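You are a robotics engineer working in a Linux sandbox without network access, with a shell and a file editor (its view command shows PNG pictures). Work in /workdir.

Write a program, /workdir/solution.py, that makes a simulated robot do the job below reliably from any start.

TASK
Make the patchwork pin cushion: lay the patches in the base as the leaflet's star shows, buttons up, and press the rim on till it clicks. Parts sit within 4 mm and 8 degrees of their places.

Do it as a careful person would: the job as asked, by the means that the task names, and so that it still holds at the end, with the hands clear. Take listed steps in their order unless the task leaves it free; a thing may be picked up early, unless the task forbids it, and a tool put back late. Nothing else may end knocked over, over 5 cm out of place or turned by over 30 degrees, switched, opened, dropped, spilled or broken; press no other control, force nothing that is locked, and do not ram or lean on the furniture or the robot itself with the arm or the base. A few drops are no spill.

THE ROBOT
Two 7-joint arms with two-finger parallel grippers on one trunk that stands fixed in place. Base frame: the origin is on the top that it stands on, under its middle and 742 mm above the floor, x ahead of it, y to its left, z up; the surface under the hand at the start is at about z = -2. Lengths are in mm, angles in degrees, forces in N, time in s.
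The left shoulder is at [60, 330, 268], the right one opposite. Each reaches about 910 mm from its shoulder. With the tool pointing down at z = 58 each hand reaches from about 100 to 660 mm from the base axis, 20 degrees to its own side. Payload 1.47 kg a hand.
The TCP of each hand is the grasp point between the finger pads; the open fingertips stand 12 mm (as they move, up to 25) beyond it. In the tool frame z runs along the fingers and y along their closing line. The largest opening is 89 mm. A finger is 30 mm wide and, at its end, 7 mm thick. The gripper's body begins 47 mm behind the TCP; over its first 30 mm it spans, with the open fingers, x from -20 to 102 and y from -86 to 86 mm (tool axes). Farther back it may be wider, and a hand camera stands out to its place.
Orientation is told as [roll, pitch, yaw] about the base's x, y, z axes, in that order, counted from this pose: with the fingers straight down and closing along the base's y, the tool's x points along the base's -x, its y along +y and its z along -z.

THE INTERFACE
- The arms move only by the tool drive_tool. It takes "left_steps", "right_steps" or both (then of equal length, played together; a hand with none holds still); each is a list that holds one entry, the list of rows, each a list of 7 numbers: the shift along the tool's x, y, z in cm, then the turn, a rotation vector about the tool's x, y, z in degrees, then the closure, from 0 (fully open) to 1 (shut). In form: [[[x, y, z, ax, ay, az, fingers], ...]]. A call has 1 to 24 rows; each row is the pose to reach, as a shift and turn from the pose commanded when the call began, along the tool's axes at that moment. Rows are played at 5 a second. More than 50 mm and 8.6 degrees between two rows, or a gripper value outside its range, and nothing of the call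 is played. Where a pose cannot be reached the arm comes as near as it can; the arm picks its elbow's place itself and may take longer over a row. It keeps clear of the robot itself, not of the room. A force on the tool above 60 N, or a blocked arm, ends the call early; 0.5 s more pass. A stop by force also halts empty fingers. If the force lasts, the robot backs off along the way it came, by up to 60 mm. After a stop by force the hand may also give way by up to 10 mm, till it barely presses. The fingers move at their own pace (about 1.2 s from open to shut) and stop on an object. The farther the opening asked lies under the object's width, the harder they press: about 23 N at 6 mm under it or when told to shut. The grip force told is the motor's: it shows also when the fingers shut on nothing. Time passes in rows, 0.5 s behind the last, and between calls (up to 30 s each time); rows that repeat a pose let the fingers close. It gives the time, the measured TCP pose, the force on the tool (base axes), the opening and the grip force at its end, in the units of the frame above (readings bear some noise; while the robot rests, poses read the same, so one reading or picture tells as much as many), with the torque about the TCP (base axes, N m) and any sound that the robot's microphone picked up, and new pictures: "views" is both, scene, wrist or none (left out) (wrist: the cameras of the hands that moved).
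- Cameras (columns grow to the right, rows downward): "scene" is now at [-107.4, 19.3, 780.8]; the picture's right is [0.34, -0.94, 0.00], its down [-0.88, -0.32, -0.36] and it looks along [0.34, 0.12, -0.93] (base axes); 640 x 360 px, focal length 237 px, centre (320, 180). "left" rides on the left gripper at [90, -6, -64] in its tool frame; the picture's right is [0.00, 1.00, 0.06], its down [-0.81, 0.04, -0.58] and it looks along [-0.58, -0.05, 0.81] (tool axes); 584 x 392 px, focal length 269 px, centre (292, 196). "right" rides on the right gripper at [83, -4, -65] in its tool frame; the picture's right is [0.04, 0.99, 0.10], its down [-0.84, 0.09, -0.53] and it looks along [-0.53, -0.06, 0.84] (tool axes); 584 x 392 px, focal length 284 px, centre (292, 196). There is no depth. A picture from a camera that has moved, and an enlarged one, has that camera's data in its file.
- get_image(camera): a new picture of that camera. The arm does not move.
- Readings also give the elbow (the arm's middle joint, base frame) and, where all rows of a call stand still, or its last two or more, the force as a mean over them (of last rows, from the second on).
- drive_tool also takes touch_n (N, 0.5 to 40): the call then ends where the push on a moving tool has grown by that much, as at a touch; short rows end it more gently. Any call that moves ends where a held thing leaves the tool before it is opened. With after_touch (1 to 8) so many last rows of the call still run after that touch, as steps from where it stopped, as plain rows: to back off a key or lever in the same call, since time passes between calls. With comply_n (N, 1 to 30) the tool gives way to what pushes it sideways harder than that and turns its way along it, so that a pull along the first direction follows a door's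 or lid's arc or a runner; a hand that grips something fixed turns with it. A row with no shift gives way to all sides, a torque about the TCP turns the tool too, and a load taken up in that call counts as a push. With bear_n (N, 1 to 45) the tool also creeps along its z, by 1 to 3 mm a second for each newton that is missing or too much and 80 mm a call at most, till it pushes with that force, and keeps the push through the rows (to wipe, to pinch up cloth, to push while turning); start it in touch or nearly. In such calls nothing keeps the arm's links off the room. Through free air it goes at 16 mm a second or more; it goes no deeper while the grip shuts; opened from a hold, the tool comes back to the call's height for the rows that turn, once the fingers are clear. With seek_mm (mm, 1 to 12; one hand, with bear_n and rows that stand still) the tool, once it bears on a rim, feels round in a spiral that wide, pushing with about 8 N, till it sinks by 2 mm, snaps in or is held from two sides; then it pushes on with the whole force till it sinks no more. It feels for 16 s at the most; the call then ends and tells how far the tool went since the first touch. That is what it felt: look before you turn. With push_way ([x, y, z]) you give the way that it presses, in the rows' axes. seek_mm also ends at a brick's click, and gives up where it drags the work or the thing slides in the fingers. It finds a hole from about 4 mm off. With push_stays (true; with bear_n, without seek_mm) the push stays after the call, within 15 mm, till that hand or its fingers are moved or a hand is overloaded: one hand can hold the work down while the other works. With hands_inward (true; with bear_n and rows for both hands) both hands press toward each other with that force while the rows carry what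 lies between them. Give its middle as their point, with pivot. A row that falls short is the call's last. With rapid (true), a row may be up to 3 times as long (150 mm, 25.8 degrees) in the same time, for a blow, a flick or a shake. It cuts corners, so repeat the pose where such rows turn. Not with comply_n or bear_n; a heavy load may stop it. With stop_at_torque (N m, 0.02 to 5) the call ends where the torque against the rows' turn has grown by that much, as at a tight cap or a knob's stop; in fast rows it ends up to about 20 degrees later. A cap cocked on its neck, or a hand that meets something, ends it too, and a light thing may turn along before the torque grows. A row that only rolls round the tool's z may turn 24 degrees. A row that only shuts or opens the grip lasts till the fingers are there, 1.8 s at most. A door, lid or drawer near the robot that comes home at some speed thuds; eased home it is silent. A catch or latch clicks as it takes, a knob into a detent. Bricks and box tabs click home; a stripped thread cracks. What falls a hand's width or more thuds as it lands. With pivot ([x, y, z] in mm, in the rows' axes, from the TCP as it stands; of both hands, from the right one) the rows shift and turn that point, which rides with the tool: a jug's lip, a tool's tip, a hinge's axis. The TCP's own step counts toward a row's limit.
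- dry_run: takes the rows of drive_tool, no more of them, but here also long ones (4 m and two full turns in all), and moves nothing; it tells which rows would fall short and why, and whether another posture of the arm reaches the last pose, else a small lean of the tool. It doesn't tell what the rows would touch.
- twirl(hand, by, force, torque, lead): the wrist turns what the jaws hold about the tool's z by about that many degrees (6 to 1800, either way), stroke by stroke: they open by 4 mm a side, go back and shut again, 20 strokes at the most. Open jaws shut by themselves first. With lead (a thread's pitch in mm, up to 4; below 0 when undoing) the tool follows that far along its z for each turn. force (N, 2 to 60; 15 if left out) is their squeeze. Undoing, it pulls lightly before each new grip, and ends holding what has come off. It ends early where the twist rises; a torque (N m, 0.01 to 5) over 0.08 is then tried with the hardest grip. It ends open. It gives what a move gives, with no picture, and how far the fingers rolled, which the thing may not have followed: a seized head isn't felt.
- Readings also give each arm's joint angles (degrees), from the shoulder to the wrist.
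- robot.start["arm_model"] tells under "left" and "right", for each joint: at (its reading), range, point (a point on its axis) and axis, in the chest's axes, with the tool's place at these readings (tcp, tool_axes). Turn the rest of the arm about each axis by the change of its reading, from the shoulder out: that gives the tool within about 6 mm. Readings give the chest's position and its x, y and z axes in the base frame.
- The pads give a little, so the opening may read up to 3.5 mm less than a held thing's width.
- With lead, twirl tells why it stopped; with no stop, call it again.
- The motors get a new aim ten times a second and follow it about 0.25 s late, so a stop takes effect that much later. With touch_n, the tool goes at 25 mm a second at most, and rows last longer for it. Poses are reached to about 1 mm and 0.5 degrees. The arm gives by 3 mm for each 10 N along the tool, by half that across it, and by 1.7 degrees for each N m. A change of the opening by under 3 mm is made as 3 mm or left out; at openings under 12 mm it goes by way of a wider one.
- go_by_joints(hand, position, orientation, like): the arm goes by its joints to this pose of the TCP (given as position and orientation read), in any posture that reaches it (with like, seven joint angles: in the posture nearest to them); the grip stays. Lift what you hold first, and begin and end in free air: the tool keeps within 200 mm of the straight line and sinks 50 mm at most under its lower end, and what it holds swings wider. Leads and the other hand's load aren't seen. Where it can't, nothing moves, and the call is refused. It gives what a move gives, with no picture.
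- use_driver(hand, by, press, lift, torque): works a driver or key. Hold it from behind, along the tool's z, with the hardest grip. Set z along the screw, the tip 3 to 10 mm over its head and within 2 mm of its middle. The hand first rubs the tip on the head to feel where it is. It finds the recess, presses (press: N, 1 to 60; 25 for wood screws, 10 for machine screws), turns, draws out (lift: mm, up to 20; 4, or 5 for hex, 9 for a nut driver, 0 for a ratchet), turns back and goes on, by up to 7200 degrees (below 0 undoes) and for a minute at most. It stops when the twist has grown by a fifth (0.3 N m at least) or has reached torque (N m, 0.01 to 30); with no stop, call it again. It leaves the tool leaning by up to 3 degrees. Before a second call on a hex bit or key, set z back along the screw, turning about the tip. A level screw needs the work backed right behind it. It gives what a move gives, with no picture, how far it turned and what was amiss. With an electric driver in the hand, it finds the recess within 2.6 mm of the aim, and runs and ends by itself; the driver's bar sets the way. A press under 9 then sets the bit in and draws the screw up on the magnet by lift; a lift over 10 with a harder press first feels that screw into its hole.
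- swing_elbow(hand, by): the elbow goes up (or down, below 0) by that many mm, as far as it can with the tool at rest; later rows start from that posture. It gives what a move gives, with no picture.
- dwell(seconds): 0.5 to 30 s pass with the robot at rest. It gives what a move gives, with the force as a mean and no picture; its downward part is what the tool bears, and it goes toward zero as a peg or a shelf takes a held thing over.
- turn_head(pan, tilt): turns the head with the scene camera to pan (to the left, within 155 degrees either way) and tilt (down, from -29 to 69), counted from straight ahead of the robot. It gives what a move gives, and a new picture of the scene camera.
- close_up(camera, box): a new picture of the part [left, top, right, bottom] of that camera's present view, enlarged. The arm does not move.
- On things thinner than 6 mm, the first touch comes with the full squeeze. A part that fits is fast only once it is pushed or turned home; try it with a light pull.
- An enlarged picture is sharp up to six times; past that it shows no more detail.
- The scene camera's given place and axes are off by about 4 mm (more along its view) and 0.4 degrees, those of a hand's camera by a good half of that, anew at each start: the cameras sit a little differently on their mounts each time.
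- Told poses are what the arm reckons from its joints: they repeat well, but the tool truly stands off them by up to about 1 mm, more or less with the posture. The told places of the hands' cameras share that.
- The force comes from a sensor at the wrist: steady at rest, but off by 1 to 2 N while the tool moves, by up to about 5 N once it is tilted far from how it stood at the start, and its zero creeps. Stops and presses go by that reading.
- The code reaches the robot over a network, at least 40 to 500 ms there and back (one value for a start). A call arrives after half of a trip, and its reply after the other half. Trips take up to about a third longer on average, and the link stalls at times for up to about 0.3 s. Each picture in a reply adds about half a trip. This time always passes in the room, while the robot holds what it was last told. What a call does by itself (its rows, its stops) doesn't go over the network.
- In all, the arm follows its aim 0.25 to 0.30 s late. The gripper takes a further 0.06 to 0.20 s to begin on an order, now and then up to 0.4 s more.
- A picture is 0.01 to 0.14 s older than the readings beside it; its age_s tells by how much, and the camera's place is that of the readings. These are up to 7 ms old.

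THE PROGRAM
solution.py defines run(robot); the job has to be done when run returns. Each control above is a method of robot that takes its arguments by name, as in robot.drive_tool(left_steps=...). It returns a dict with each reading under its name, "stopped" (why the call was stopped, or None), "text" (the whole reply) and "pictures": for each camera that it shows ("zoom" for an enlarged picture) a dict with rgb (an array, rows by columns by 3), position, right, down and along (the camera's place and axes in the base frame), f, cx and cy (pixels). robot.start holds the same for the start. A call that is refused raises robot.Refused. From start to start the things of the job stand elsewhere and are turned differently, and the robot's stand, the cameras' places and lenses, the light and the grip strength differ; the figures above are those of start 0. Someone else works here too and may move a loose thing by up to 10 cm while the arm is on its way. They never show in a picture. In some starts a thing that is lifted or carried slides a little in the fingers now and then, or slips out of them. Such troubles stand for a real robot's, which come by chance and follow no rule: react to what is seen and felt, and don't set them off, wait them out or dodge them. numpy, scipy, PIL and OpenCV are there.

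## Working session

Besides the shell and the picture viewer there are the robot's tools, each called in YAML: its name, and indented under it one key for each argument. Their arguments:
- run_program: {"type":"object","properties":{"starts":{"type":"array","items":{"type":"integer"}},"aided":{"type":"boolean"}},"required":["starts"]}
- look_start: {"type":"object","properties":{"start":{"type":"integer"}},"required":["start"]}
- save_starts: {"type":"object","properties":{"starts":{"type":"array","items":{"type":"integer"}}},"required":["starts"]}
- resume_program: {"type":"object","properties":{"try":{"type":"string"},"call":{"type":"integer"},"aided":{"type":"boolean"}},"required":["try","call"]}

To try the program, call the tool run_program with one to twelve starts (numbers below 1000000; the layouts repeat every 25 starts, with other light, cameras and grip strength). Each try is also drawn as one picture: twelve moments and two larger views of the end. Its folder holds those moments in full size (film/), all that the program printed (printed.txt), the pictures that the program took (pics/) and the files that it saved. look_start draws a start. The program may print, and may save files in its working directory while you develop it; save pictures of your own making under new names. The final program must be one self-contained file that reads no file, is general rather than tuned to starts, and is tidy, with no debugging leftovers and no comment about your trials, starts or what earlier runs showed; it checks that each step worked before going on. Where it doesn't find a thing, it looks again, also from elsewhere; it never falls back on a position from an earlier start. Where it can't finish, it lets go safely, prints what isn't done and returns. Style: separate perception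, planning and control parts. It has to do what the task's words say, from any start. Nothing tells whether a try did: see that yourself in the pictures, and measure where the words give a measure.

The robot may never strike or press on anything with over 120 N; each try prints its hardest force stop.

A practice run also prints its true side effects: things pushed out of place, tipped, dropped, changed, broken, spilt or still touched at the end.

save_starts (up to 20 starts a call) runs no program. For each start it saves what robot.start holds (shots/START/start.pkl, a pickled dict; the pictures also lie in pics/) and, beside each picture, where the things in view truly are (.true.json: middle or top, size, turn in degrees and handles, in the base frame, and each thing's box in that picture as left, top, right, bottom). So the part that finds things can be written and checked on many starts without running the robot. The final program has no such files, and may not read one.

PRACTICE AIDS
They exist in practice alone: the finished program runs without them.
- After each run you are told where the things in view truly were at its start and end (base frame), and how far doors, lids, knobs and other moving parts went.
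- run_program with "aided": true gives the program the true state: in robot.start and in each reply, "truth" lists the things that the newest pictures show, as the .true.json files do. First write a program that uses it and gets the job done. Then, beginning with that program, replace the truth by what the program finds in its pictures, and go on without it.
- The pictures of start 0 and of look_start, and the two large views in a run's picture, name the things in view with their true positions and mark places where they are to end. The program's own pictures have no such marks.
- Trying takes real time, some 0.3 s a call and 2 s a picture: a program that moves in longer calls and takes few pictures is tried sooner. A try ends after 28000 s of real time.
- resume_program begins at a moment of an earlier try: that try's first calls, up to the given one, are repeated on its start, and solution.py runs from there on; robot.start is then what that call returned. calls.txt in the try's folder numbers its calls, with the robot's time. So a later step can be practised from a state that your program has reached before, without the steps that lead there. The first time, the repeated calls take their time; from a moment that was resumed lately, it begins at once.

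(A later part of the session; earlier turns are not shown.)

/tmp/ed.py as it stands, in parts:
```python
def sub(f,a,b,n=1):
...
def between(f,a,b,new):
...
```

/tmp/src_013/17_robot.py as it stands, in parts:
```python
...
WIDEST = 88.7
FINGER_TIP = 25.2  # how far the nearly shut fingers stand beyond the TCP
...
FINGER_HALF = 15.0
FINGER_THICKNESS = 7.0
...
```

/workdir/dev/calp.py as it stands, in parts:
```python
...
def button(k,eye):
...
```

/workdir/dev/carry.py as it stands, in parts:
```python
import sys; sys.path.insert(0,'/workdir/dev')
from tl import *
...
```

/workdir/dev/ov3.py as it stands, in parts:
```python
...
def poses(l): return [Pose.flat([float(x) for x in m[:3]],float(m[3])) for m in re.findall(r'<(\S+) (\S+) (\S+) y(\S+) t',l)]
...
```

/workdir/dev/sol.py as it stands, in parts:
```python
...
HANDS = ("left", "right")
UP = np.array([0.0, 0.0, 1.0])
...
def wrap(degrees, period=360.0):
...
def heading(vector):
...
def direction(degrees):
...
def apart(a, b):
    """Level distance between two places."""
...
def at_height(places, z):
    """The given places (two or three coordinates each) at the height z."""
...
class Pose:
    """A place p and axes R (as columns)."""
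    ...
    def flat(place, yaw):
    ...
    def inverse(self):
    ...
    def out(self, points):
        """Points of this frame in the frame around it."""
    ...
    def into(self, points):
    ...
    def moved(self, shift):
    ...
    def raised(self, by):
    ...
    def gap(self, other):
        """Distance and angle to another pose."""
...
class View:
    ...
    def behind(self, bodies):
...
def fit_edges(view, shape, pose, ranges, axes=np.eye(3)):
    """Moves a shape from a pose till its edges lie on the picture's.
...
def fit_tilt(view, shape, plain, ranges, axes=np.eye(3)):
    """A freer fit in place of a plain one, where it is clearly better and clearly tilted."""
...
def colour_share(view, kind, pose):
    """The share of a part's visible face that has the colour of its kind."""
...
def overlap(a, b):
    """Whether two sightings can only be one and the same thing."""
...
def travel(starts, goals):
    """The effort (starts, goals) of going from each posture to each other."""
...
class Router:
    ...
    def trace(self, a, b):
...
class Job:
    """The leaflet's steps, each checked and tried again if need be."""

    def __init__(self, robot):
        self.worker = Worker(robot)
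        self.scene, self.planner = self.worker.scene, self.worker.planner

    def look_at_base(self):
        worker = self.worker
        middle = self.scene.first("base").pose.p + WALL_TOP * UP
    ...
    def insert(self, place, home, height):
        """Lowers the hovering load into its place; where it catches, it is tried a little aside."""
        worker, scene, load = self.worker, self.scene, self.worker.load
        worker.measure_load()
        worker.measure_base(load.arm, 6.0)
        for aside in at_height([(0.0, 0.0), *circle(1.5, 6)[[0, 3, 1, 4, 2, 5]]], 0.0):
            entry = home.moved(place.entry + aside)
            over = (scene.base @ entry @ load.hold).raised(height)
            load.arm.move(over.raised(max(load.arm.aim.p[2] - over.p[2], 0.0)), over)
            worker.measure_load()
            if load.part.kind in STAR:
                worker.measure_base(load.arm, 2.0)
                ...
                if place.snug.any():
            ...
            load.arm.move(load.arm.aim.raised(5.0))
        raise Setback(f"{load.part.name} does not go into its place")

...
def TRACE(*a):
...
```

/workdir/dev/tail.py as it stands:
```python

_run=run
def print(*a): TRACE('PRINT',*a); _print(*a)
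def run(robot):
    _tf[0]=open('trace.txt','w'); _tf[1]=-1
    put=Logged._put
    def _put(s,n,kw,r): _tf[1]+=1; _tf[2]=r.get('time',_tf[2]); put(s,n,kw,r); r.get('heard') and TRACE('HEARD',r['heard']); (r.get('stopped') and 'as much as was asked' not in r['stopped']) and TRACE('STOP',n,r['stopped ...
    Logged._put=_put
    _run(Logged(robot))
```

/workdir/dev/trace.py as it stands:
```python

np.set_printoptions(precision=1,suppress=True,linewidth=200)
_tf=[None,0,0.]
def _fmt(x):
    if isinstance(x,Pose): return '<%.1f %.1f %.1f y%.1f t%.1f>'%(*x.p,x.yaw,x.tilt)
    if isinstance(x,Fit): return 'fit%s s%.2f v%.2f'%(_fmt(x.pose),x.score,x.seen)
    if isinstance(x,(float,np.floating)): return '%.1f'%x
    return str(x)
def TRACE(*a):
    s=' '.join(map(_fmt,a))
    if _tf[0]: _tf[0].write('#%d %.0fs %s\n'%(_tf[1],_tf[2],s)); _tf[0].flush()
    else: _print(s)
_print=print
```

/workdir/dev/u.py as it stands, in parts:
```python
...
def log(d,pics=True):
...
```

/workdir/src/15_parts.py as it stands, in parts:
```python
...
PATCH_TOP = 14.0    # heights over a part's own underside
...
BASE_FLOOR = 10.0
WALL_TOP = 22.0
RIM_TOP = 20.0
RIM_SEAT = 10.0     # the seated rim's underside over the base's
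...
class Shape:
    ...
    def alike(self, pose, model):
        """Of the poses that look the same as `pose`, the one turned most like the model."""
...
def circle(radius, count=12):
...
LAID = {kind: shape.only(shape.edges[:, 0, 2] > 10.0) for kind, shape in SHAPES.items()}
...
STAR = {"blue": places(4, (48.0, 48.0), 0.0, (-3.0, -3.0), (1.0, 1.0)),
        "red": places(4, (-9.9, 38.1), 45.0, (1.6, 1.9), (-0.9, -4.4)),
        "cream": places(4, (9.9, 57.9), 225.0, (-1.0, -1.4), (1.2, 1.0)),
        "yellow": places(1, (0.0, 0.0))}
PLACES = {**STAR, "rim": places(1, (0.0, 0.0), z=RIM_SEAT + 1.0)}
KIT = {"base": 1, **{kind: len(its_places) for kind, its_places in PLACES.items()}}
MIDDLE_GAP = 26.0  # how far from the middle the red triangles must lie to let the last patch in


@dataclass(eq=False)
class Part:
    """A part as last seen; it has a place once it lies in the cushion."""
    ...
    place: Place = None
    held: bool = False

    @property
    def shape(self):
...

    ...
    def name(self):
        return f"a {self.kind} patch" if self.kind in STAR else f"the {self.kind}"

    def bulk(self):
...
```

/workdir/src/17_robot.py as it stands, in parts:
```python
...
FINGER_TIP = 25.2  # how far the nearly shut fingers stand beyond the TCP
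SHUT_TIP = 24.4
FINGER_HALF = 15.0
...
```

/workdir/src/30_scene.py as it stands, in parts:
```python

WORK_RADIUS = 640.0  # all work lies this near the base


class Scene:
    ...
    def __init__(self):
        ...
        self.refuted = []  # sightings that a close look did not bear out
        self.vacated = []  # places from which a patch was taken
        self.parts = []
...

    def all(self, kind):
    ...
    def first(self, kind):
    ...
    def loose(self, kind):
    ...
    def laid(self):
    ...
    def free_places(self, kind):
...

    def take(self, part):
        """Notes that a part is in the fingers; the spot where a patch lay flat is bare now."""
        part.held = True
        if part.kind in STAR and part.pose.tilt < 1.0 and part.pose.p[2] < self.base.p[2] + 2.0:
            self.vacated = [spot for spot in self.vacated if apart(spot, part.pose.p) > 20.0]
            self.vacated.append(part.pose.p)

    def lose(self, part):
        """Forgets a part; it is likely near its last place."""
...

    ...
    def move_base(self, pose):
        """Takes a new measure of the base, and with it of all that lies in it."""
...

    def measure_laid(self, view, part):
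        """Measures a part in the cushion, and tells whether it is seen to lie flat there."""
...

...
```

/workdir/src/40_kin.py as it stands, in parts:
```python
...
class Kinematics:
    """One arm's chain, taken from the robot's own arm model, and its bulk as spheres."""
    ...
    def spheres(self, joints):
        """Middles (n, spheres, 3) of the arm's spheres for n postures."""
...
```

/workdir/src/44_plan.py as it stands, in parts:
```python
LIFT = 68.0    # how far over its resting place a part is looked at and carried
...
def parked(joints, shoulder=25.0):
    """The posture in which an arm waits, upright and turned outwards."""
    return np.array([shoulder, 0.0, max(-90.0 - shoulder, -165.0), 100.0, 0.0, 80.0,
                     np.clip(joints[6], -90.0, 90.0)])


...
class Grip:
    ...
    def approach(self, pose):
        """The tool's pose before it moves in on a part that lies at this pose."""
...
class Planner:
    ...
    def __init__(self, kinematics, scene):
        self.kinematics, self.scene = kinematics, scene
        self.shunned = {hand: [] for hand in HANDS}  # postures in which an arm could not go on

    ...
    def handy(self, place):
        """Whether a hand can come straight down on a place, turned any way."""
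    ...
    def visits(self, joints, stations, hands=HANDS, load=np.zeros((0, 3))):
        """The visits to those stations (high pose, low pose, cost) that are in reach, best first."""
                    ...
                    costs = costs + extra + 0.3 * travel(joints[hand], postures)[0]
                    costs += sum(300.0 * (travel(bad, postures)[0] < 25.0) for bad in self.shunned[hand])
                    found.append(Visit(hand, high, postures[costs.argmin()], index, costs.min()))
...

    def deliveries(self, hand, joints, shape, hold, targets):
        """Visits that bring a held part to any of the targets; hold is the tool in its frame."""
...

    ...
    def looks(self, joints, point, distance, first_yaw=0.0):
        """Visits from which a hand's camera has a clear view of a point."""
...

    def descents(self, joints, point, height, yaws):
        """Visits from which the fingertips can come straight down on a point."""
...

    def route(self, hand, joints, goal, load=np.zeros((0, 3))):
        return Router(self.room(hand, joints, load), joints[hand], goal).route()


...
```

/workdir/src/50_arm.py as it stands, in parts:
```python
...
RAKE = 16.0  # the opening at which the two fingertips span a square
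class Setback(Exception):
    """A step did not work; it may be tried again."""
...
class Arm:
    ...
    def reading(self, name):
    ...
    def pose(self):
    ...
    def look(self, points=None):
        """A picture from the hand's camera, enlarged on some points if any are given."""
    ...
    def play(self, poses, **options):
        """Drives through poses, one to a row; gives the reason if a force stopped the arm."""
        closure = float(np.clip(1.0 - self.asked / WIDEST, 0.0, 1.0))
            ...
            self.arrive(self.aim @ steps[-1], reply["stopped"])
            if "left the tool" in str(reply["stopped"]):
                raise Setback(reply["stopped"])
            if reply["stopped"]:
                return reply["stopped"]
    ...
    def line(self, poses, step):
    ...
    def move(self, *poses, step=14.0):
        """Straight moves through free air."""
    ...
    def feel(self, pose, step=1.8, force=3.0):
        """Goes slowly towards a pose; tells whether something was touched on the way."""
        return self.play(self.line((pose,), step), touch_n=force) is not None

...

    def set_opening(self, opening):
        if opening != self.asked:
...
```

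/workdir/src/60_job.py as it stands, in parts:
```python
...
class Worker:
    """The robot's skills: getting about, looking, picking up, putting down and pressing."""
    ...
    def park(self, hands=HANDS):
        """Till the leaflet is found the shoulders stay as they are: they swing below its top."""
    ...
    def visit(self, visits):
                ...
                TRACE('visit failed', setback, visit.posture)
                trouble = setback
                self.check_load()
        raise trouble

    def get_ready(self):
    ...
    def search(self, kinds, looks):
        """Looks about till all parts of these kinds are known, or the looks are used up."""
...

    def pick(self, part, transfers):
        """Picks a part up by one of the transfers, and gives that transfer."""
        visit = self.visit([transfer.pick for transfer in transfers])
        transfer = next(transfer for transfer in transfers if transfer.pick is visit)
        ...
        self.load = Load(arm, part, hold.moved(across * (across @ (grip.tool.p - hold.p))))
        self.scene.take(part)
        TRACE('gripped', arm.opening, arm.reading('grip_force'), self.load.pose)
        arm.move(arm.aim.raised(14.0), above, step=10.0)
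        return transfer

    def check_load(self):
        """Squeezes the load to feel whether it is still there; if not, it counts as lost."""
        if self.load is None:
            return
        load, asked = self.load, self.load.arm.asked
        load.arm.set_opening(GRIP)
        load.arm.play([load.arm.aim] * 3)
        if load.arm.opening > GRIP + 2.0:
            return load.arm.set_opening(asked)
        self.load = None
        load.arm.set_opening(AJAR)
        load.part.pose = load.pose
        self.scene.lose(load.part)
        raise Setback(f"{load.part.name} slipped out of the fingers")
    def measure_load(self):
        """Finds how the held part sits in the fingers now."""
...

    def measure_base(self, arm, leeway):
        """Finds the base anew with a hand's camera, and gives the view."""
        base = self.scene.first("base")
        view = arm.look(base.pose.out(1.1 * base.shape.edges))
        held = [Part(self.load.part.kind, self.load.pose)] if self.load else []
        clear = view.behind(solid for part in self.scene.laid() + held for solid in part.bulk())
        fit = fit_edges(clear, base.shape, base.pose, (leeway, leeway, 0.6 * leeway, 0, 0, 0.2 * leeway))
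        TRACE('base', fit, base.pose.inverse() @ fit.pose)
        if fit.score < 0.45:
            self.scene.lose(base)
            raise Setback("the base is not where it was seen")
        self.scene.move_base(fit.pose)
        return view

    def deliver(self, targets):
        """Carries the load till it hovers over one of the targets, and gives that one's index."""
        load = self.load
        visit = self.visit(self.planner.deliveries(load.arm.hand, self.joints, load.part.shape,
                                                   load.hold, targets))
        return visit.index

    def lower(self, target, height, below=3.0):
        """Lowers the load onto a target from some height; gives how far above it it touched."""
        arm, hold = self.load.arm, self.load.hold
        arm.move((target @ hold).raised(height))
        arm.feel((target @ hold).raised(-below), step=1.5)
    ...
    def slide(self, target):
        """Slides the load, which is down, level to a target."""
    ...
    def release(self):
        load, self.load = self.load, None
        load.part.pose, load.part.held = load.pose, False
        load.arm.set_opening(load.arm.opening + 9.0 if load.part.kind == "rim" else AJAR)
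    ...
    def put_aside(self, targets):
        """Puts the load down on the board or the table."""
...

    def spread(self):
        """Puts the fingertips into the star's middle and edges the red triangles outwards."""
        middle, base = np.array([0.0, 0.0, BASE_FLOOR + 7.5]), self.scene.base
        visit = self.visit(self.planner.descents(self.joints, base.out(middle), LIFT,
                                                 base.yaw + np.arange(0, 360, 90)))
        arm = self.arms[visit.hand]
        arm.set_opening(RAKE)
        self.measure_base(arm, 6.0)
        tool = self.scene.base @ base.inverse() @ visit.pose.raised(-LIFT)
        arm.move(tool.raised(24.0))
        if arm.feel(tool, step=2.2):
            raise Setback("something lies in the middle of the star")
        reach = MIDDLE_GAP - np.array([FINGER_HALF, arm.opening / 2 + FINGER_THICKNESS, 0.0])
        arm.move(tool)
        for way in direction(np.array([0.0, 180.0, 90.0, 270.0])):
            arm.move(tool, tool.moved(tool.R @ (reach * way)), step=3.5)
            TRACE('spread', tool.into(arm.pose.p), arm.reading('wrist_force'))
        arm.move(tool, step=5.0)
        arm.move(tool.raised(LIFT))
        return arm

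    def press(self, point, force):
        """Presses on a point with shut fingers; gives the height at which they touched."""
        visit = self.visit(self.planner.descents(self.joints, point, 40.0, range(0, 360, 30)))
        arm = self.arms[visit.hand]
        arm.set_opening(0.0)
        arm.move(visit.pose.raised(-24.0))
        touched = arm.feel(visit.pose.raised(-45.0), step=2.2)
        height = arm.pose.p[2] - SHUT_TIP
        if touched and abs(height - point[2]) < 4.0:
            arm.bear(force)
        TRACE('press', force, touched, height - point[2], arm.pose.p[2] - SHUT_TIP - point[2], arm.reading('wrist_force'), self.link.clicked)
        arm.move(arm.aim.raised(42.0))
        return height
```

```bash
cd /workdir; cat > dev/summ.py <<'E'
import sys,glob,os,re
for d in sorted(glob.glob('/workdir/runs/'+sys.argv[1]+'*')):
    print(os.path.basename(d)); row=''
    for l in open(d+'/trace.txt'):
        w=l.split(); P=re.findall(r'<(\S+) (\S+) (\S+) y(\S+) t(\S+)>',l); S=re.findall(r' s(0\.\d+)',l)
        if w[2]=='inspect':
            if row: print(row)
            row='%5s %-6s s%s'%(w[0],w[3],S[0][1:]); done=False
        elif w[2]=='pick': row+=' T%s/p%d'%(w[5],float(w[6]))
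        elif w[2]=='gripped': row+=' g%s/%d'%(w[3],float(w[4]))
        elif w[2]=='load': row+=' L(%s %s %s y%s)%s'%(*P[1][:4],S[0][1:])
        elif w[2]=='lower': row+=' D%s'%P[0][2]
        elif w[2]=='laid' and not done: row+=' => (%s %s y%s)%s%s'%(P[2][0],P[2][1],P[2][3],S[0][1:],' TILT'+P[1][4] if P[1][4]!='0.0' else ''); done=True
        elif w[2] in('PRINT','NOT'): row+=' !!'+' '.join(w[3:])[:70]
    print(row.replace('-0.0','0').replace(' 0.0',' 0'))
E
python dev/summ.py 018_start[0236] | sed 's/ -0.0 y/ y/g; s/ 0.0 y/ y/g'
```

```text
018_start0
  #23 blue   s.66 T1.0/p0 g13.3/23 L(-0.8 0.2 y0.0).65 L(0.1 -0.3 y-0.1).65 D-1.2 => (-0.2 0.3 y0.0).66
  #42 blue   s.70 T0.2/p0 g13.3/22 L(0.4 -0.2 y-2.7).75 L(-0.3 0.4 y-0.1).76 D0.1 => (0.2 0.1 y-0.3).68
  #62 blue   s.70 T0.5/p0 g13.6/23 L(-0.3 0.4 y0.0).70 L(0.3 -0.0 y-0.0).69 D-0.5 => (0.3 0.6 y0.1).65
  #81 blue   s.64 T-0.3/p30 g13.3/15 L(0.4 1.0 y0.4).72 L(-0.2 -0.4 y-0.1).77 D-0.3 => (0.6 -0.3 y-0.7).60
 #100 red    s.61 T-0.0/p0 g12.4/0 L(-1.1 0.7 y0.9).54 L(-0.1 -0.0 y1.2).60 D-0.7 => (1.0 0.2 y-2.2).64
 #119 red    s.69 T-0.1/p0 g11.2/2 L(-1.4 1.5 y1.9).54 L(0.6 -0.3 y-0.1).54 D1.0 => (-0.6 -1.1 y-1.8).64
 #139 red    s.67 T1.2/p0 g12.4/0 L(-0.5 -0.6 y0.4).53 L(0.0 -0.0 y-0.1).54 D-0.2 => (-0.1 1.0 y-0.3).63
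 #159 red    s.62 T-0.5/p15 g12.4/0 L(-0.8 -0.6 y0.3).54 L(-0.2 0.1 y0.1).51 D-1.5 => (1.1 1.3 y-0.8).64
 #178 cream  s.67 T-0.2/p0 g12.1/1 L(0.3 1.3 y2.2).51 L(0.0 -0.4 y-0.5).57 D-0.0 => (0.3 -0.7 y1.0).64
 #201 cream  s.67 T0.6/p0 g12.1/0 L(-0.8 0.2 y-0.4).66 L(0.5 0.2 y-0.3).70 D-0.4 => (0.7 -1.2 y0.0).62
 #220 cream  s.70 T0.5/p0 g12.4/0 L(-0.3 -1.1 y0.2).57 L(0.0 -0.1 y-0.0).57 D-1.2 => (0.9 0.7 y-0.5).60
 #240 cream  s.53 T-0.1/p30 g12.4/0 L(0.4 0.0 y-0.3).71 L(0.0 0.0 y0.2).66 D-0.7 => (1.1 -0.4 y-0.1).56
 #276 yellow s.73 T0.0/p0 g13.6/16 L(-0.3 0.3 y-0.2).72 L(0.6 0.2 y0.0).75 D-0.5 => (-0.1 0.2 y0.3).70
 #297 rim    s.78 g21.9/22 L(0.1 0.1 2.1 y0.1).65 L(0.1 0.4 0.1 y-0.1).73 D4.6 => (0.6 -0.6 y-0.1).82 !!done
018_start2
  #22 blue   s.64 T-0.3/p0 g13.6/17 L(-0.0 y0.1).73 L(0.8 -0.3 y0.0).77 D0.1 => (-0.6 0.1 y-2.7).66
  #41 blue   s.67 T0.0/p0 g14.0/20 L(1.1 1.3 y0.1).63 L(-0.8 -0.7 y-0.1).69 D0.1 => (-0.5 0.2 y0.1).66
  #60 blue   s.61 T-0.1/p0 g13.2/27 L(-0.3 0.3 y-0.9).63 L(0.4 -0.1 y0.1).62 D-0.5 => (-0.4 y-0.0).65
  #82 blue   s.67 T0.3/p30 g14.0/27 L(0.5 0.6 y0.4).66 L(-0.0 -0.3 y0.0).69 D-0.6 => (-0.1 -0.8 y0.0).57
 #101 red    s.63 T-0.5/p0 g12.4/0 L(-0.2 -0.1 y-0.1).63 L(-0.4 -0.5 y-0.1).64 D-1.5 => (-0.4 0.8 y-0.2).60
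 #123 red    s.64 T-0.4/p0 g12.0/0 L(-0.1 -0.7 y1.2).58 L(-0.5 -0.2 y0.6).59 D-0.7 => (-0.3 0.7 y-1.5).64
 #142 red    s.65 T-0.4/p0 g12.4/0 L(-0.4 -1.0 y0.5).62 L(0.0 0.4 y0.1).59 D-1.5 => (-0.2 0.9 y-1.5).60
 #161 red    s.58 T-0.9/p42 g10.4/2 D0.2
 #176 red    s.68 T-0.4/p0 g12.0/0 L(-0.7 -0.6 y-0.7).51 L(-0.1 0.2 y1.5).48 D-1.0 => (0.3 0.1 y-0.1).61
 #198 cream  s.65 T-0.6/p0 g12.4/0 L(0.1 -1.3 y0.3).68 L(-0.2 0.5 y0.2).65 D-0.8 => (0.1 0.9 y-0.3).64
 #217 cream  s.65 T0.1/p0 g12.0/0 L(2.7 -1.1 1.6 y1.3).59 L(0.6 0.0 y0.3).58 D1.4 => (-1.1 0.4 y0.5).65
 #236 cream  s.71 T0.0/p0 g12.4/0 L(-0.5 0.7 y0.9).60 L(-0.2 -1.1 y-0.2).57 D-0.6 => (0.4 0.5 y-0.3).66
 #258 cream  s.68 T0.6/p42 g12.0/0 D-1.2
 #274 cream  s.69 T0.2/p0 g12.4/0 L(-0.2 0.4 y-0.6).58 L(0.8 -0.4 y0.1).67 D-0.8 => (0.2 -0.2 y0.8).64
 #307 yellow s.69 T0.3/p0 g13.6/28 L(-0.2 -0.4 y-0.1).73 L(0.0 0.2 y0.0).76 D-0.2 => (-0.0 0.1 y0.1).78
 #328 rim    s.79 g22.0/27 L(-0.4 0.5 1.1 y0).70 L(0 -1.0 0.8 y-0.1).72 D3.2 => (0.2 0.8 y-0.1).81 !!Not done: the rim does not click
018_start3
  #22 blue   s.66 T0.2/p0 g13.6/17 L(-0.2 0.5 y2.8).57 L(-0.4 -0.4 y-1.4).58 D0.6 => (0.9 -0.2 y1.1).58
  #41 blue   s.61 T0.4/p0 g13.6/17 L(0.1 0.1 y0.7).65 L(-0.2 0.4 y0.2).63 D-0.1 => (0.4 -0.8 y-0.3).62
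  #60 blue   s.64 T-0.1/p15 g13.6/18 L(0.4 0.5 y-0.1).64 L(-0.2 -0.2 y0.2).67 D-0.4 => (0.1 -0.1 y-0.1).60
  #83 blue   s.66 T-0.2/p30 g14.0/17 L(-0.4 -0.2 y0.0).74 L(0.2 -0.0 y0.0).73 D0.3 => (-0.1 -0.3 y0.4).59
 #102 red    s.66 T0.2/p0 g12.0/0 L(-1.6 0.4 y1.5).51 L(0.7 -0.2 y0.8).53 D-0.4 => (0.7 -0.6 y-1.8).62
 #124 red    s.63 T-0.1/p0 g12.5/0 L(-0.1 -0.0 y1.0).54 L(-0.4 -1.1 y0.1).56 D-0.7 => (1.3 1.5 y-1.1).55
 #147 red    s.65 T-0.4/p0 g12.0/0 L(-0.5 -0.8 y0.7).55 L(-0.2 -0.1 y0.1).56 D0.1 => (0.1 0.8 y-1.2).56
 #169 red    s.64 T-0.3/p0 g12.5/0 L(0.7 -0.6 y0.3).54 L(0.1 -0.2 y0.1).57 D-0.6 => (-0.1 0.4 y0.0).54
 #188 cream  s.58 T0.2/p0 g12.0/0 L(-0.5 -0.9 y-1.0).44 L(-0.2 -0.8 y2.2).49 D-0.6 => (0.6 1.2 y-0.2).63
 #212 cream  s.65 T-0.4/p0 g12.5/0 L(1.0 -0.9 y0.1).60 L(-0.2 0.4 y0.0).61 D-0.2 => (1.0 0.4 y0.1).60
 #231 cream  s.68 T-0.3/p0 g12.5/0 L(-0.4 -0.5 y-0.1).59 L(0.2 -0.4 y0.3).62 D-0.6 => (0.1 1.0 y-0.4).64
 #251 cream  s.49 T0.2/p30 g12.0/0 L(-0.2 -0.1 y-3.1).55 L(-0.0 0.3 y-0.1).58 D-0.4 => (0.6 0.5 y-1.1).63
 #286 yellow s.75 T0.2/p0 g14.0/17 L(-0.1 -0.7 y0.1).66 L(-0.2 0.1 y0.1).71 D-0.1 => (0.6 0.4 y-0.2).78
 #307 rim    s.75 g22.0/27 L(0.2 -0.5 0.6 y0.0).68 L(0 0.7 0.6 y0).70 D2.5 => (0.4 -0.3 y0.0).77 !!done
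018_start6
  #39 blue   s.65 T0.9/p0 g13.6/15 L(-0.0 -0.3 y-0.4).69 L(-0.0 -0.1 y0.1).73 D-0.2 => (0.4 0.7 y0.1).63
  #58 blue   s.63 T0.9/p0 g13.6/13 L(-0.3 1.0 y-1.6).61 L(0.1 0.2 y-0.8).59 D-0.7 => (-0.3 -0.8 y1.9).60
  #77 blue   s.61 T0.7/p0 g13.6/14 L(-0.1 0.3 y0.1).68 L(-0.2 -0.0 y-0.2).68 D-0.7 => (-0.0 0.7 y0.2).62
  #99 blue   s.66 T-0.2/p52 g13.3/14 D1.0
 #112 blue   s.61 T-0.1/p0 g13.6/15 L(-0.6 0.3 y-0.2).69 L(0.1 0.2 y0.0).71 D-0.0 => (0.1 -0.1 y2.0).61
 #131 red    s.64 T-0.0/p0 g12.4/0 L(-1.8 -0.6 y0.0).55 L(0.8 -0.3 y0.5).59 D-0.4 => (-0.1 0.8 y-0.2).57
 #153 red    s.62 T0.6/p0 g12.4/0 L(-1.2 0.6 y-0.3).55 L(0.9 0.2 y0.5).60 D-0.7 => (-0.4 -0.9 y-1.2).61
 #172 red    s.61 T0.2/p0 g12.4/0 L(-0.3 0.6 y-0.2).60 L(0.3 0.0 y-0.0).61 D-0.4 => (0.4 -1.2 y0.6).57
 #191 red    s.61 T0.4/p0 g12.4/0 L(-0.1 0.8 y0.3).62 L(-0.3 -0.1 y-0.0).63 D-0.1 => (0.6 y0.4).61
 #210 cream  s.66 T0.8/p0 g12.1/0 L(-0.1 -1.4 y1.3).52 L(-0.0 y-0.2).54 D-0.5 => (0.0 1.4 y-0.5).61
 #229 cream  s.65 T1.2/p0 g12.4/0 L(0.4 0.9 y0.9).54 L(-0.4 -0.5 y0.1).55 D-0.6 => (1.0 -0.6 y0.4).62
 #248 cream  s.69 T0.8/p0 g12.1/0 L(-0.6 0.6 y1.5).52 L(0.1 0.3 y-0.1).56 D-0.4 => (0.2 -0.5 y-0.5).63
 #270 cream  s.55 T0.2/p30 g12.4/0 L(2.8 -0.6 y2.7).60 L(-0.2 0.1 y-0.1).65 D-1.5 => (1.7 0.5 y-0.7).69
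 #304 yellow s.68 T0.4/p0 g13.6/13 L(1.3 -0.1 y0.1).70 L(-0.1 -0.6 y-0.1).64 D-0.5 => (-1.1 0.2 y-0.6).77
 #344 rim    s.70 g21.9/21 L(0.3 0.9 6.5 y-0.7).62 !!Trying again: the base is not where it was seen !!Trying again: the place is out of reach !!Trying again: the place is out of reach !!Trying again: the place is out of reach !!Not done: the place is out of reach
```

```bash
cd /workdir; cat > src/70_run.py <<'E'


class Job:
    """The leaflet's steps, each checked and tried again if need be."""

    def __init__(self, robot):
        self.worker = Worker(robot)
        self.scene, self.planner = self.worker.scene, self.worker.planner
        self.middle_is_open = self.finished = False

    def fetch(self, part):
        """Brings a part over a free place; gives that place and how the part is turned there.

        A patch that cannot be taken in a way fit for that is first moved to a handier spot.
        """
        worker, base, free = self.worker, self.scene.base, self.scene.free_places(part.kind)
        homes = [base @ place.home for place in free]
        transfers = self.planner.transfers(worker.joints, part, homes, True)
        if not transfers and part.kind in STAR:
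            spots = [pose for pose in self.scene.resting_poses(part) if self.planner.handy(pose.p)]
            worker.put_aside(worker.pick(part, self.planner.transfers(worker.joints, part, spots, False)))
            transfers = self.planner.transfers(worker.joints, part, homes, True)
        targets = worker.pick(part, transfers)
        index = worker.deliver(targets)
        return free[index * len(free) // len(targets)], base.inverse() @ targets[index]

    def insert(self, place, home):
        """Lowers the hovering load into its place; where it catches, it is tried a little aside."""
        worker, scene, load = self.worker, self.scene, self.worker.load
        is_patch = load.part.kind in STAR
        worker.measure_load()
        worker.measure_base(load.arm, 6.0)
        for aside in at_height([(0.0, 0.0), *circle(1.5, 6)[[0, 3, 1, 4, 2, 5]]], 0.0):
            entry = home.moved(place.entry + aside)
            over = (scene.base @ entry @ load.hold).raised(PATCH_TOP + 6.0)
            load.arm.move(over.raised(max(load.arm.aim.p[2] - over.p[2], 0.0)), over)
            worker.measure_load()
            if is_patch:
                worker.measure_base(load.arm, 2.0)
            if worker.lower(scene.base @ entry, PATCH_TOP + 4.0) < (3.5 if is_patch else 7.5):
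                if place.snug.any():
                    worker.slide(scene.base @ home.moved(place.snug))
                return worker.release()
            load.arm.move(load.arm.aim.raised(5.0))
        self.middle_is_open = False
        raise Setback(f"{load.part.name} does not go into its place")

    def lay(self, kind):
        worker, scene = self.worker, self.scene
        worker.search([kind], 8)
        if not scene.loose(kind):
            raise Setback(f"{name(kind)} is nowhere to be seen")
        part = min(scene.loose(kind), key=lambda part: apart(part.pose.p, scene.base.p))
        place, home = self.fetch(part)
        arm = worker.load.arm
        self.insert(place, home)
        part.place = place
        self.check([part], worker.measure_base(arm, 3.0), place.snug)

    def check(self, parts, view, shift=0.0):
        """Sees that laid parts lie flat, `shift` from their homes; what does not is put right."""
        worker, scene = self.worker, self.scene
        faulty = [part for part in parts if scene.fault(view, part, shift)]
        if faulty:
            view = worker.look_at_base()
        for part in faulty:
            fault = scene.fault(view, part, shift)
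            if fault == ASKEW and part.kind in STAR:
                worker.nudge(part, scene.base @ part.place.home.moved(shift))
            elif fault:
                part.place = None
            if fault:
                raise Setback(f"{part.name} {fault}")

    def press_rim(self):
        """Presses the rim down at opposite corners till it clicks."""
        worker = self.worker
        worker.link.clicked = False
        for force, rank in ((28.0, 0), (42.0, 1), (45.0, 0)):
            for corner in self.planner.corners()[rank]:
                worker.press(corner, force)
                if worker.link.clicked:
                    return
        raise Setback("the rim does not click")

    def step(self):
        """Does the next thing that is left to do."""
        worker, scene = self.worker, self.scene
        kind = next((kind for kind in PLACES if scene.free_places(kind)), None)
        if scene.base is None or scene.first("base") is None:
            worker.search(KIT, 4)
            worker.look_at_base()
        elif kind == "yellow" and not self.middle_is_open:
            self.check(scene.all("red"), worker.spread())
            self.middle_is_open = True
        elif kind is not None:
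            if kind == "rim":
                self.check(scene.laid(), worker.look_at_base())
            self.lay(kind)
        else:
            self.press_rim()
            self.finished = True

    def clear_hands(self):
        """Lifts the hands clear and puts down what they hold."""
        worker = self.worker
        worker.check_load()
        for arm in worker.arms.values():
            lacking = self.scene.table + 115.0 - arm.aim.p[2]
            if lacking > 5.0:
                arm.move(arm.aim.raised(lacking))
        if worker.load:
            worker.put_aside(self.scene.resting_poses(worker.load.part))

    def work(self):
        """Goes on till the job is done or too much has gone wrong."""
        self.worker.get_ready()
        in_a_row = in_all = 0
        while not self.finished and in_a_row < 16 and in_all < 60:
            try:
                if in_a_row:
                    self.clear_hands()
                self.step()
                in_a_row = 0
                self.planner.shunned.clear()
            except Setback as setback:
                print(f"Setback: {setback}")
                in_a_row, in_all = in_a_row + 1, in_all + 1
                if isinstance(setback, Shortfall):
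                    self.planner.shunned.append((setback.hand, setback.posture))

    def withdraw(self):
        for _ in range(3):
            try:
                self.clear_hands()
                TRACE('final', self.finished and [self.scene.fault(view, part, 0.0) for view in [self.worker.look_at_base()] for part in self.scene.laid()])
                return self.worker.park()
            except Setback as setback:
                print(f"Setback: {setback}")

    def report(self):
        if self.finished:
            return "The pin cushion is made."
        left = [f"{len(self.scene.free_places(kind))} x {kind}" for kind in PLACES if self.scene.free_places(kind)]
        return f"Not done: the rim has not clicked; parts not laid: {', '.join(left) or 'none'}."


def run(robot):
    job = Job(robot)
    job.work()
    job.withdraw()
    print(job.report())
E
cat > /tmp/e2.py <<'E'
import sys; sys.path.insert(0,'/workdir/dev')
from ed import *
sub('15_parts.py','MIDDLE_GAP = 26.0','MIDDLE_GAP = 25.4')
sub('15_parts.py','''        return f"a {self.kind} patch" if self.kind in STAR else f"the {self.kind}"''','''        return name(self.kind)''')
sub('15_parts.py','''@dataclass(eq=False)
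class Part:''','''def name(kind):
    return f"a {kind} patch" if kind in STAR else f"the {kind}"


@dataclass(eq=False)
class Part:''')
sub('15_parts.py','''    held: bool = False
''','')
sub('17_robot.py','SHUT_TIP = 24.4','OPEN_TIP = 12.0')
sub('30_scene.py','''near the base
''','''near the base
ASKEW, UNSETTLED = "lies off its place", "is not seen to lie flat"
''')
sub('30_scene.py','# places from which a patch was taken','# the parts as they lay before they were taken')
between('30_scene.py','    def take(','    def lose(','''    def take(self, part):
        """Notes that the spot where a part lay flat on the board or the table is bare now."""
        if part.pose.tilt < 4.0 and part.pose.p[2] < self.base.p[2] + 4.0:
            self.vacated = [former for former in self.vacated if not overlap(former, part)]
            self.vacated.append(Part(part.kind, part.pose))

''')
between('30_scene.py','    def measure_laid',None,'''    def fault(self, view, part, shift):
        """Measures a laid part that is to lie `shift` from its home; tells what is amiss, if any."""
        goal = self.base @ part.place.home.moved(shift)
        view = view.behind(other.bulk()[1] for other in self.laid() if other is not part)
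        level = Pose.flat(at_height(part.pose.p, goal.p[2]), part.pose.yaw)
        plain = fit_edges(view, LAID[part.kind], level, (5, 5, 0, 0, 0, 8))
        fit = fit_tilt(view, LAID[part.kind], plain, (3, 3, 7, 15, 15, 3))
        TRACE('laid', part.kind, plain, fit, self.base.into(plain.pose.p) - part.place.home.p, level.inverse() @ plain.pose, colour_share(view, part.kind, plain.pose))
        part.pose = fit.pose
        if fit.score < 0.3 or colour_share(view, part.kind, fit.pose) < 0.4 or fit.pose.p[2] > goal.p[2] + 2.5:
            return UNSETTLED
        distance, angle = part.shape.alike(plain.pose, goal).gap(goal)
        return ASKEW if distance > 3.3 or angle > 6.0 else None

    def resting_poses(self, part):
        """Poses on bare spots, where a part can be put down for a new grip."""
        others = [other for other in self.parts if other.place is None and other is not part]
        if part.kind not in STAR:
            return [former.pose for former in self.vacated if former.kind == part.kind][-1:]
        spots = [former.pose.p for former in self.vacated if former.kind in STAR
                 and all(apart(former.pose.p, other.pose.p) > other.shape.radius + 38.0 for other in others)]
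        return [Pose.flat(spot, yaw) for spot in spots for yaw in np.arange(0.0, 360.0, 45.0)]
''')
sub('44_plan.py','''        self.shunned = {hand: [] for hand in HANDS}  # postures in which an arm could not go on''','''        self.shunned = []  # hands and postures in which the work could not go on''')
sub('44_plan.py','''                    costs += sum(300.0 * (travel(bad, postures)[0] < 25.0) for bad in self.shunned[hand])''','''                    costs += sum(300.0 * (travel(posture, postures)[0] < 25.0)
                                 for its_hand, posture in self.shunned if its_hand == hand)''')
sub('44_plan.py','[shoulder, 0.0, max(-90.0 - shoulder, -165.0), 100.0, 0.0, 80.0,','[shoulder, -18.0, max(-90.0 - shoulder, -165.0), 92.0, 0.0, 80.0,')
between('44_plan.py','    def descents','    def route','''    def descents(self, joints, tools, height):
        """Visits from which a hand can come straight down to one of some poses."""
        return self.visits(joints, [(tool.raised(height), tool, 0.0) for tool in tools])

    def corners(self):
        """The base's two pairs of opposite corners, as turns from its x.

        First comes the pair in line with the nearer arm: that arm's give leaves both fingers bearing.
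        """
        base = self.scene.base
        shoulder = min((arm.shoulder for arm in self.kinematics.values()),
                       key=lambda shoulder: abs(apart(shoulder, base.p) - 480.0))
        bearing = heading(base.p - shoulder) - base.yaw
        return sorted([(45.0, 225.0), (135.0, 315.0)], key=lambda pair: abs(wrap(pair[0] - bearing, 180.0)))

''')
sub('60_job.py','''                trouble = setback
''','''                trouble = setback
                self.planner.shunned.append((visit.hand, visit.posture))
''')
between('60_job.py','    def pick(','        visit = self.visit([transfer.pick','''    def grasp(self, part, transfers):
        """Takes hold of a part by one of the transfers, and gives that transfer."""
''')
between('60_job.py','        self.scene.take(part)','    def check_load','''        TRACE('gripped', arm.opening, arm.reading('grip_force'), self.load.pose)
        return transfer

    def pick(self, part, transfers):
        """Picks a part up by one of the transfers, and gives that transfer's targets."""
        transfer = self.grasp(part, transfers)
        self.scene.take(part)
        self.load.arm.move(self.load.arm.aim.raised(14.0), transfer.grip.approach(part.pose), step=10.0)
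        return transfer.targets

    def nudge(self, part, goal):
        """Slides a laid patch to a pose by its button."""
        self.grasp(part, self.planner.transfers(self.joints, part, [goal], True))
        self.slide(part.shape.alike(goal, part.pose))
        self.release()

''')
between('60_job.py','    def measure_base','    def deliver','''    def measure_base(self, arm, leeway):
        """Finds the base anew with a hand's camera, by its rim if that is on; gives the view."""
        scene, base = self.scene, self.scene.first("base")
        frame = next((part for part in scene.laid() if part.kind == "rim"), base)
        view = arm.look(frame.pose.out((1.05 + leeway / 90.0) * frame.shape.edges))
        held = [Part(self.load.part.kind, self.load.pose)] if self.load else []
        clear = view.behind(solid for part in scene.laid() + held if part is not frame
                            for solid in part.bulk())
        fit = fit_edges(clear, frame.shape, frame.pose, (leeway, leeway, 0.6 * leeway, 0, 0, 0.2 * leeway))
        TRACE('base', fit, frame.pose.inverse() @ fit.pose)
        if fit.score < 0.36:
            scene.lose(base)
            raise Setback("the base is not where it was seen")
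        if frame is base:
            scene.move_base(fit.pose)
        return view

    def look_at_base(self):
        base = self.scene.first("base")
        if base is None:
            raise Setback("the base is nowhere to be seen")
        visit = self.visit(self.planner.looks(self.joints, base.pose.p + WALL_TOP * UP, 250.0))
        return self.measure_base(self.arms[visit.hand], 25.0)

''')
sub('60_job.py','load.part.pose, load.part.held = load.pose, False','load.part.pose = load.pose')
between('60_job.py','    def spread',None,'''    def spread(self):
        """Puts the fingertips into the star's middle and edges the red triangles out; gives a view."""
        base = self.scene.base
        tools = [base @ Pose.tool((BASE_FLOOR + 7.5 + FINGER_TIP) * UP, yaw) for yaw in range(0, 360, 90)]
        visit = self.visit(self.planner.descents(self.joints, tools, LIFT))
        arm = self.arms[visit.hand]
        arm.set_opening(RAKE)
        self.measure_base(arm, 6.0)
        tool = self.scene.base @ base.inverse() @ tools[visit.index]
        arm.move(tool.raised(24.0))
        if arm.feel(tool, step=2.2):
            raise Setback("something lies in the middle of the star")
        reach = MIDDLE_GAP - np.array([FINGER_HALF, arm.opening / 2 + FINGER_THICKNESS, 0.0])
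        arm.move(tool)
        for way in direction(np.array([0.0, 180.0, 90.0, 270.0])):
            arm.move(tool, tool.moved(tool.R @ (reach * way)), step=3.5)
            TRACE('spread', tool.into(arm.pose.p), arm.reading('wrist_force'))
        arm.move(tool, step=5.0)
        arm.move(tool.raised(LIFT))
        for part in self.scene.all("red"):
            part.pose = self.scene.base @ part.place.home
        return self.measure_base(arm, 3.0)

    def press(self, corner, force):
        """Presses on the two bars that meet in one of the rim's corners, a finger on each."""
        place = at_height(66.5 * direction(corner), RIM_SEAT + RIM_TOP + OPEN_TIP)
        tools = [self.scene.base @ Pose.tool(place, corner + yaw) for yaw in (0.0, 180.0)]
        visit = self.visit(self.planner.descents(self.joints, tools, 50.0))
        arm, tool = self.arms[visit.hand], tools[visit.index]
        arm.set_opening(WIDEST)
        arm.move(tool.raised(18.0))
        seated = arm.feel(tool.raised(-4.0)) and arm.pose.p[2] < tool.p[2] + 4.0
        TRACE('press touch', arm.hand, corner, arm.pose.p[2] - tool.p[2])
        if seated:
            arm.bear(force)
        TRACE('press', force, arm.pose.p[2] - tool.p[2], arm.reading('wrist_force'), self.link.clicked)
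        arm.back_off(visit.pose)
        if not seated:
            self.scene.first("rim").place = None
            raise Setback("the rim does not sit on the base")
''')
sub('50_arm.py','''            if "left the tool" in str(reply["stopped"]):
                raise Setback(reply["stopped"])
''','')
sub('50_arm.py','gives the reason if a force stopped the arm','gives the reason if the arm was stopped')
between('50_arm.py','        return self.play(self.line((pose,), step), touch_n','    def set_opening','''        stopped = self.play(self.line((pose,), step), touch_n=force)
        if stopped and "left the tool" in stopped:
            raise Setback(stopped)
        return bool(stopped)

    def bear(self, force):
        self.play([self.aim] * 14, bear_n=force)

    def back_off(self, pose):
        """Leaves a press; the robot may halt once as the fingers come free."""
        self.play(self.line((pose,), 10.0))
        self.move(pose)

''')
E
python /tmp/e2.py && dev/build.sh dev && cd dev && python - <<'E'
from tl import *
L=u.log('/workdir/runs/018_start0',False)
for h in HANDS:
    K=Kinematics(L[0][2]['arm_model'][h],L[0][2]['chest position'])
    for sh in (25,-47,60): 
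        q=parked(np.zeros(7),sh); print(h,K.tool(q).p,K.tool(q).tilt,K.spheres(q)[0].min(0),K.spheres(q)[0].max(0))
E
```

```text
left [ 34.7 849.  320.4] 163.7349629407852 [-111.2  258.1   18. ] [ 65.1 928.8 591.4]
left [ 21.5 795.7 501.2] 155.55344238349335 [-94.4 244.5  18. ] [117.  843.9 744.1]
left [ 51.6 851.9 250.9] 168.25012793728146 [-71.2 291.   18. ] [ 76.2 941.5 566.2]
right [  34.5 -849.   320.4] 163.7349629407852 [-111.1 -928.8   18. ] [  65.1 -258.1  591.4]
right [  21.3 -795.7  501.2] 155.55344238349335 [ -94.3 -843.9   18. ] [ 117.  -244.5  744.1]
right [  51.4 -851.9  250.9] 168.25012793728146 [ -71.2 -941.5   18. ] [  76.  -291.   566.2]
```

```bash
cd /workdir && ls && ls src dev && wc -l src/* && cat dev/build.sh
```

```text
dev
pics
runs
shots
solution.py
src
start0
dev:
build.sh
calf.py
calp.py
carry.py
ed.py
ex1.py
ex2.py
ex3.py
ex4.py
ex5.py
ex6.py
ex7.py
exh.py
gj.py
head.py
held.py
kin0.py
lay.png
lay.py
lay.txt
lay2.py
leaf.py
logger.py
m.png
m2.png
meas.py
mont.py
ov.py
ov2.py
ov3.py
pic.py
scenes0.png
scenes18.png
scenes9.png
sol.py
summ.py
t1.py
t2.py
t3.py
t4.py
t5.py
t6.py
t7.py
t8.py
tail.py
tl.py
trace.py
truth.py
u.py

src:
00_head.py
10_geom.py
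12_solid.py
15_parts.py
17_robot.py
20_view.py
22_fit.py
24_find.py
30_scene.py
40_kin.py
42_room.py
44_plan.py
50_arm.py
60_job.py
70_run.py
   14 src/00_head.py
  118 src/10_geom.py
   90 src/12_solid.py
  163 src/15_parts.py
   42 src/17_robot.py
   57 src/20_view.py
  121 src/22_fit.py
  161 src/24_find.py
  133 src/30_scene.py
   93 src/40_kin.py
  155 src/42_room.py
  164 src/44_plan.py
  158 src/50_arm.py
  320 src/60_job.py
  152 src/70_run.py
 1941 total
#!/bin/bash
# build.sh dev : traced build ; build.sh final : clean build
cd /workdir; cat src/[0-9]*.py dev/trace.py > dev/sol.py
if [ "$1" = dev ]; then shift; cat dev/sol.py dev/logger.py "$@" dev/tail.py > solution.py; fi
if [ "$1" = final ]; then cat src/[0-9]*.py | grep -v '^ *TRACE(' > solution.py; fi
```

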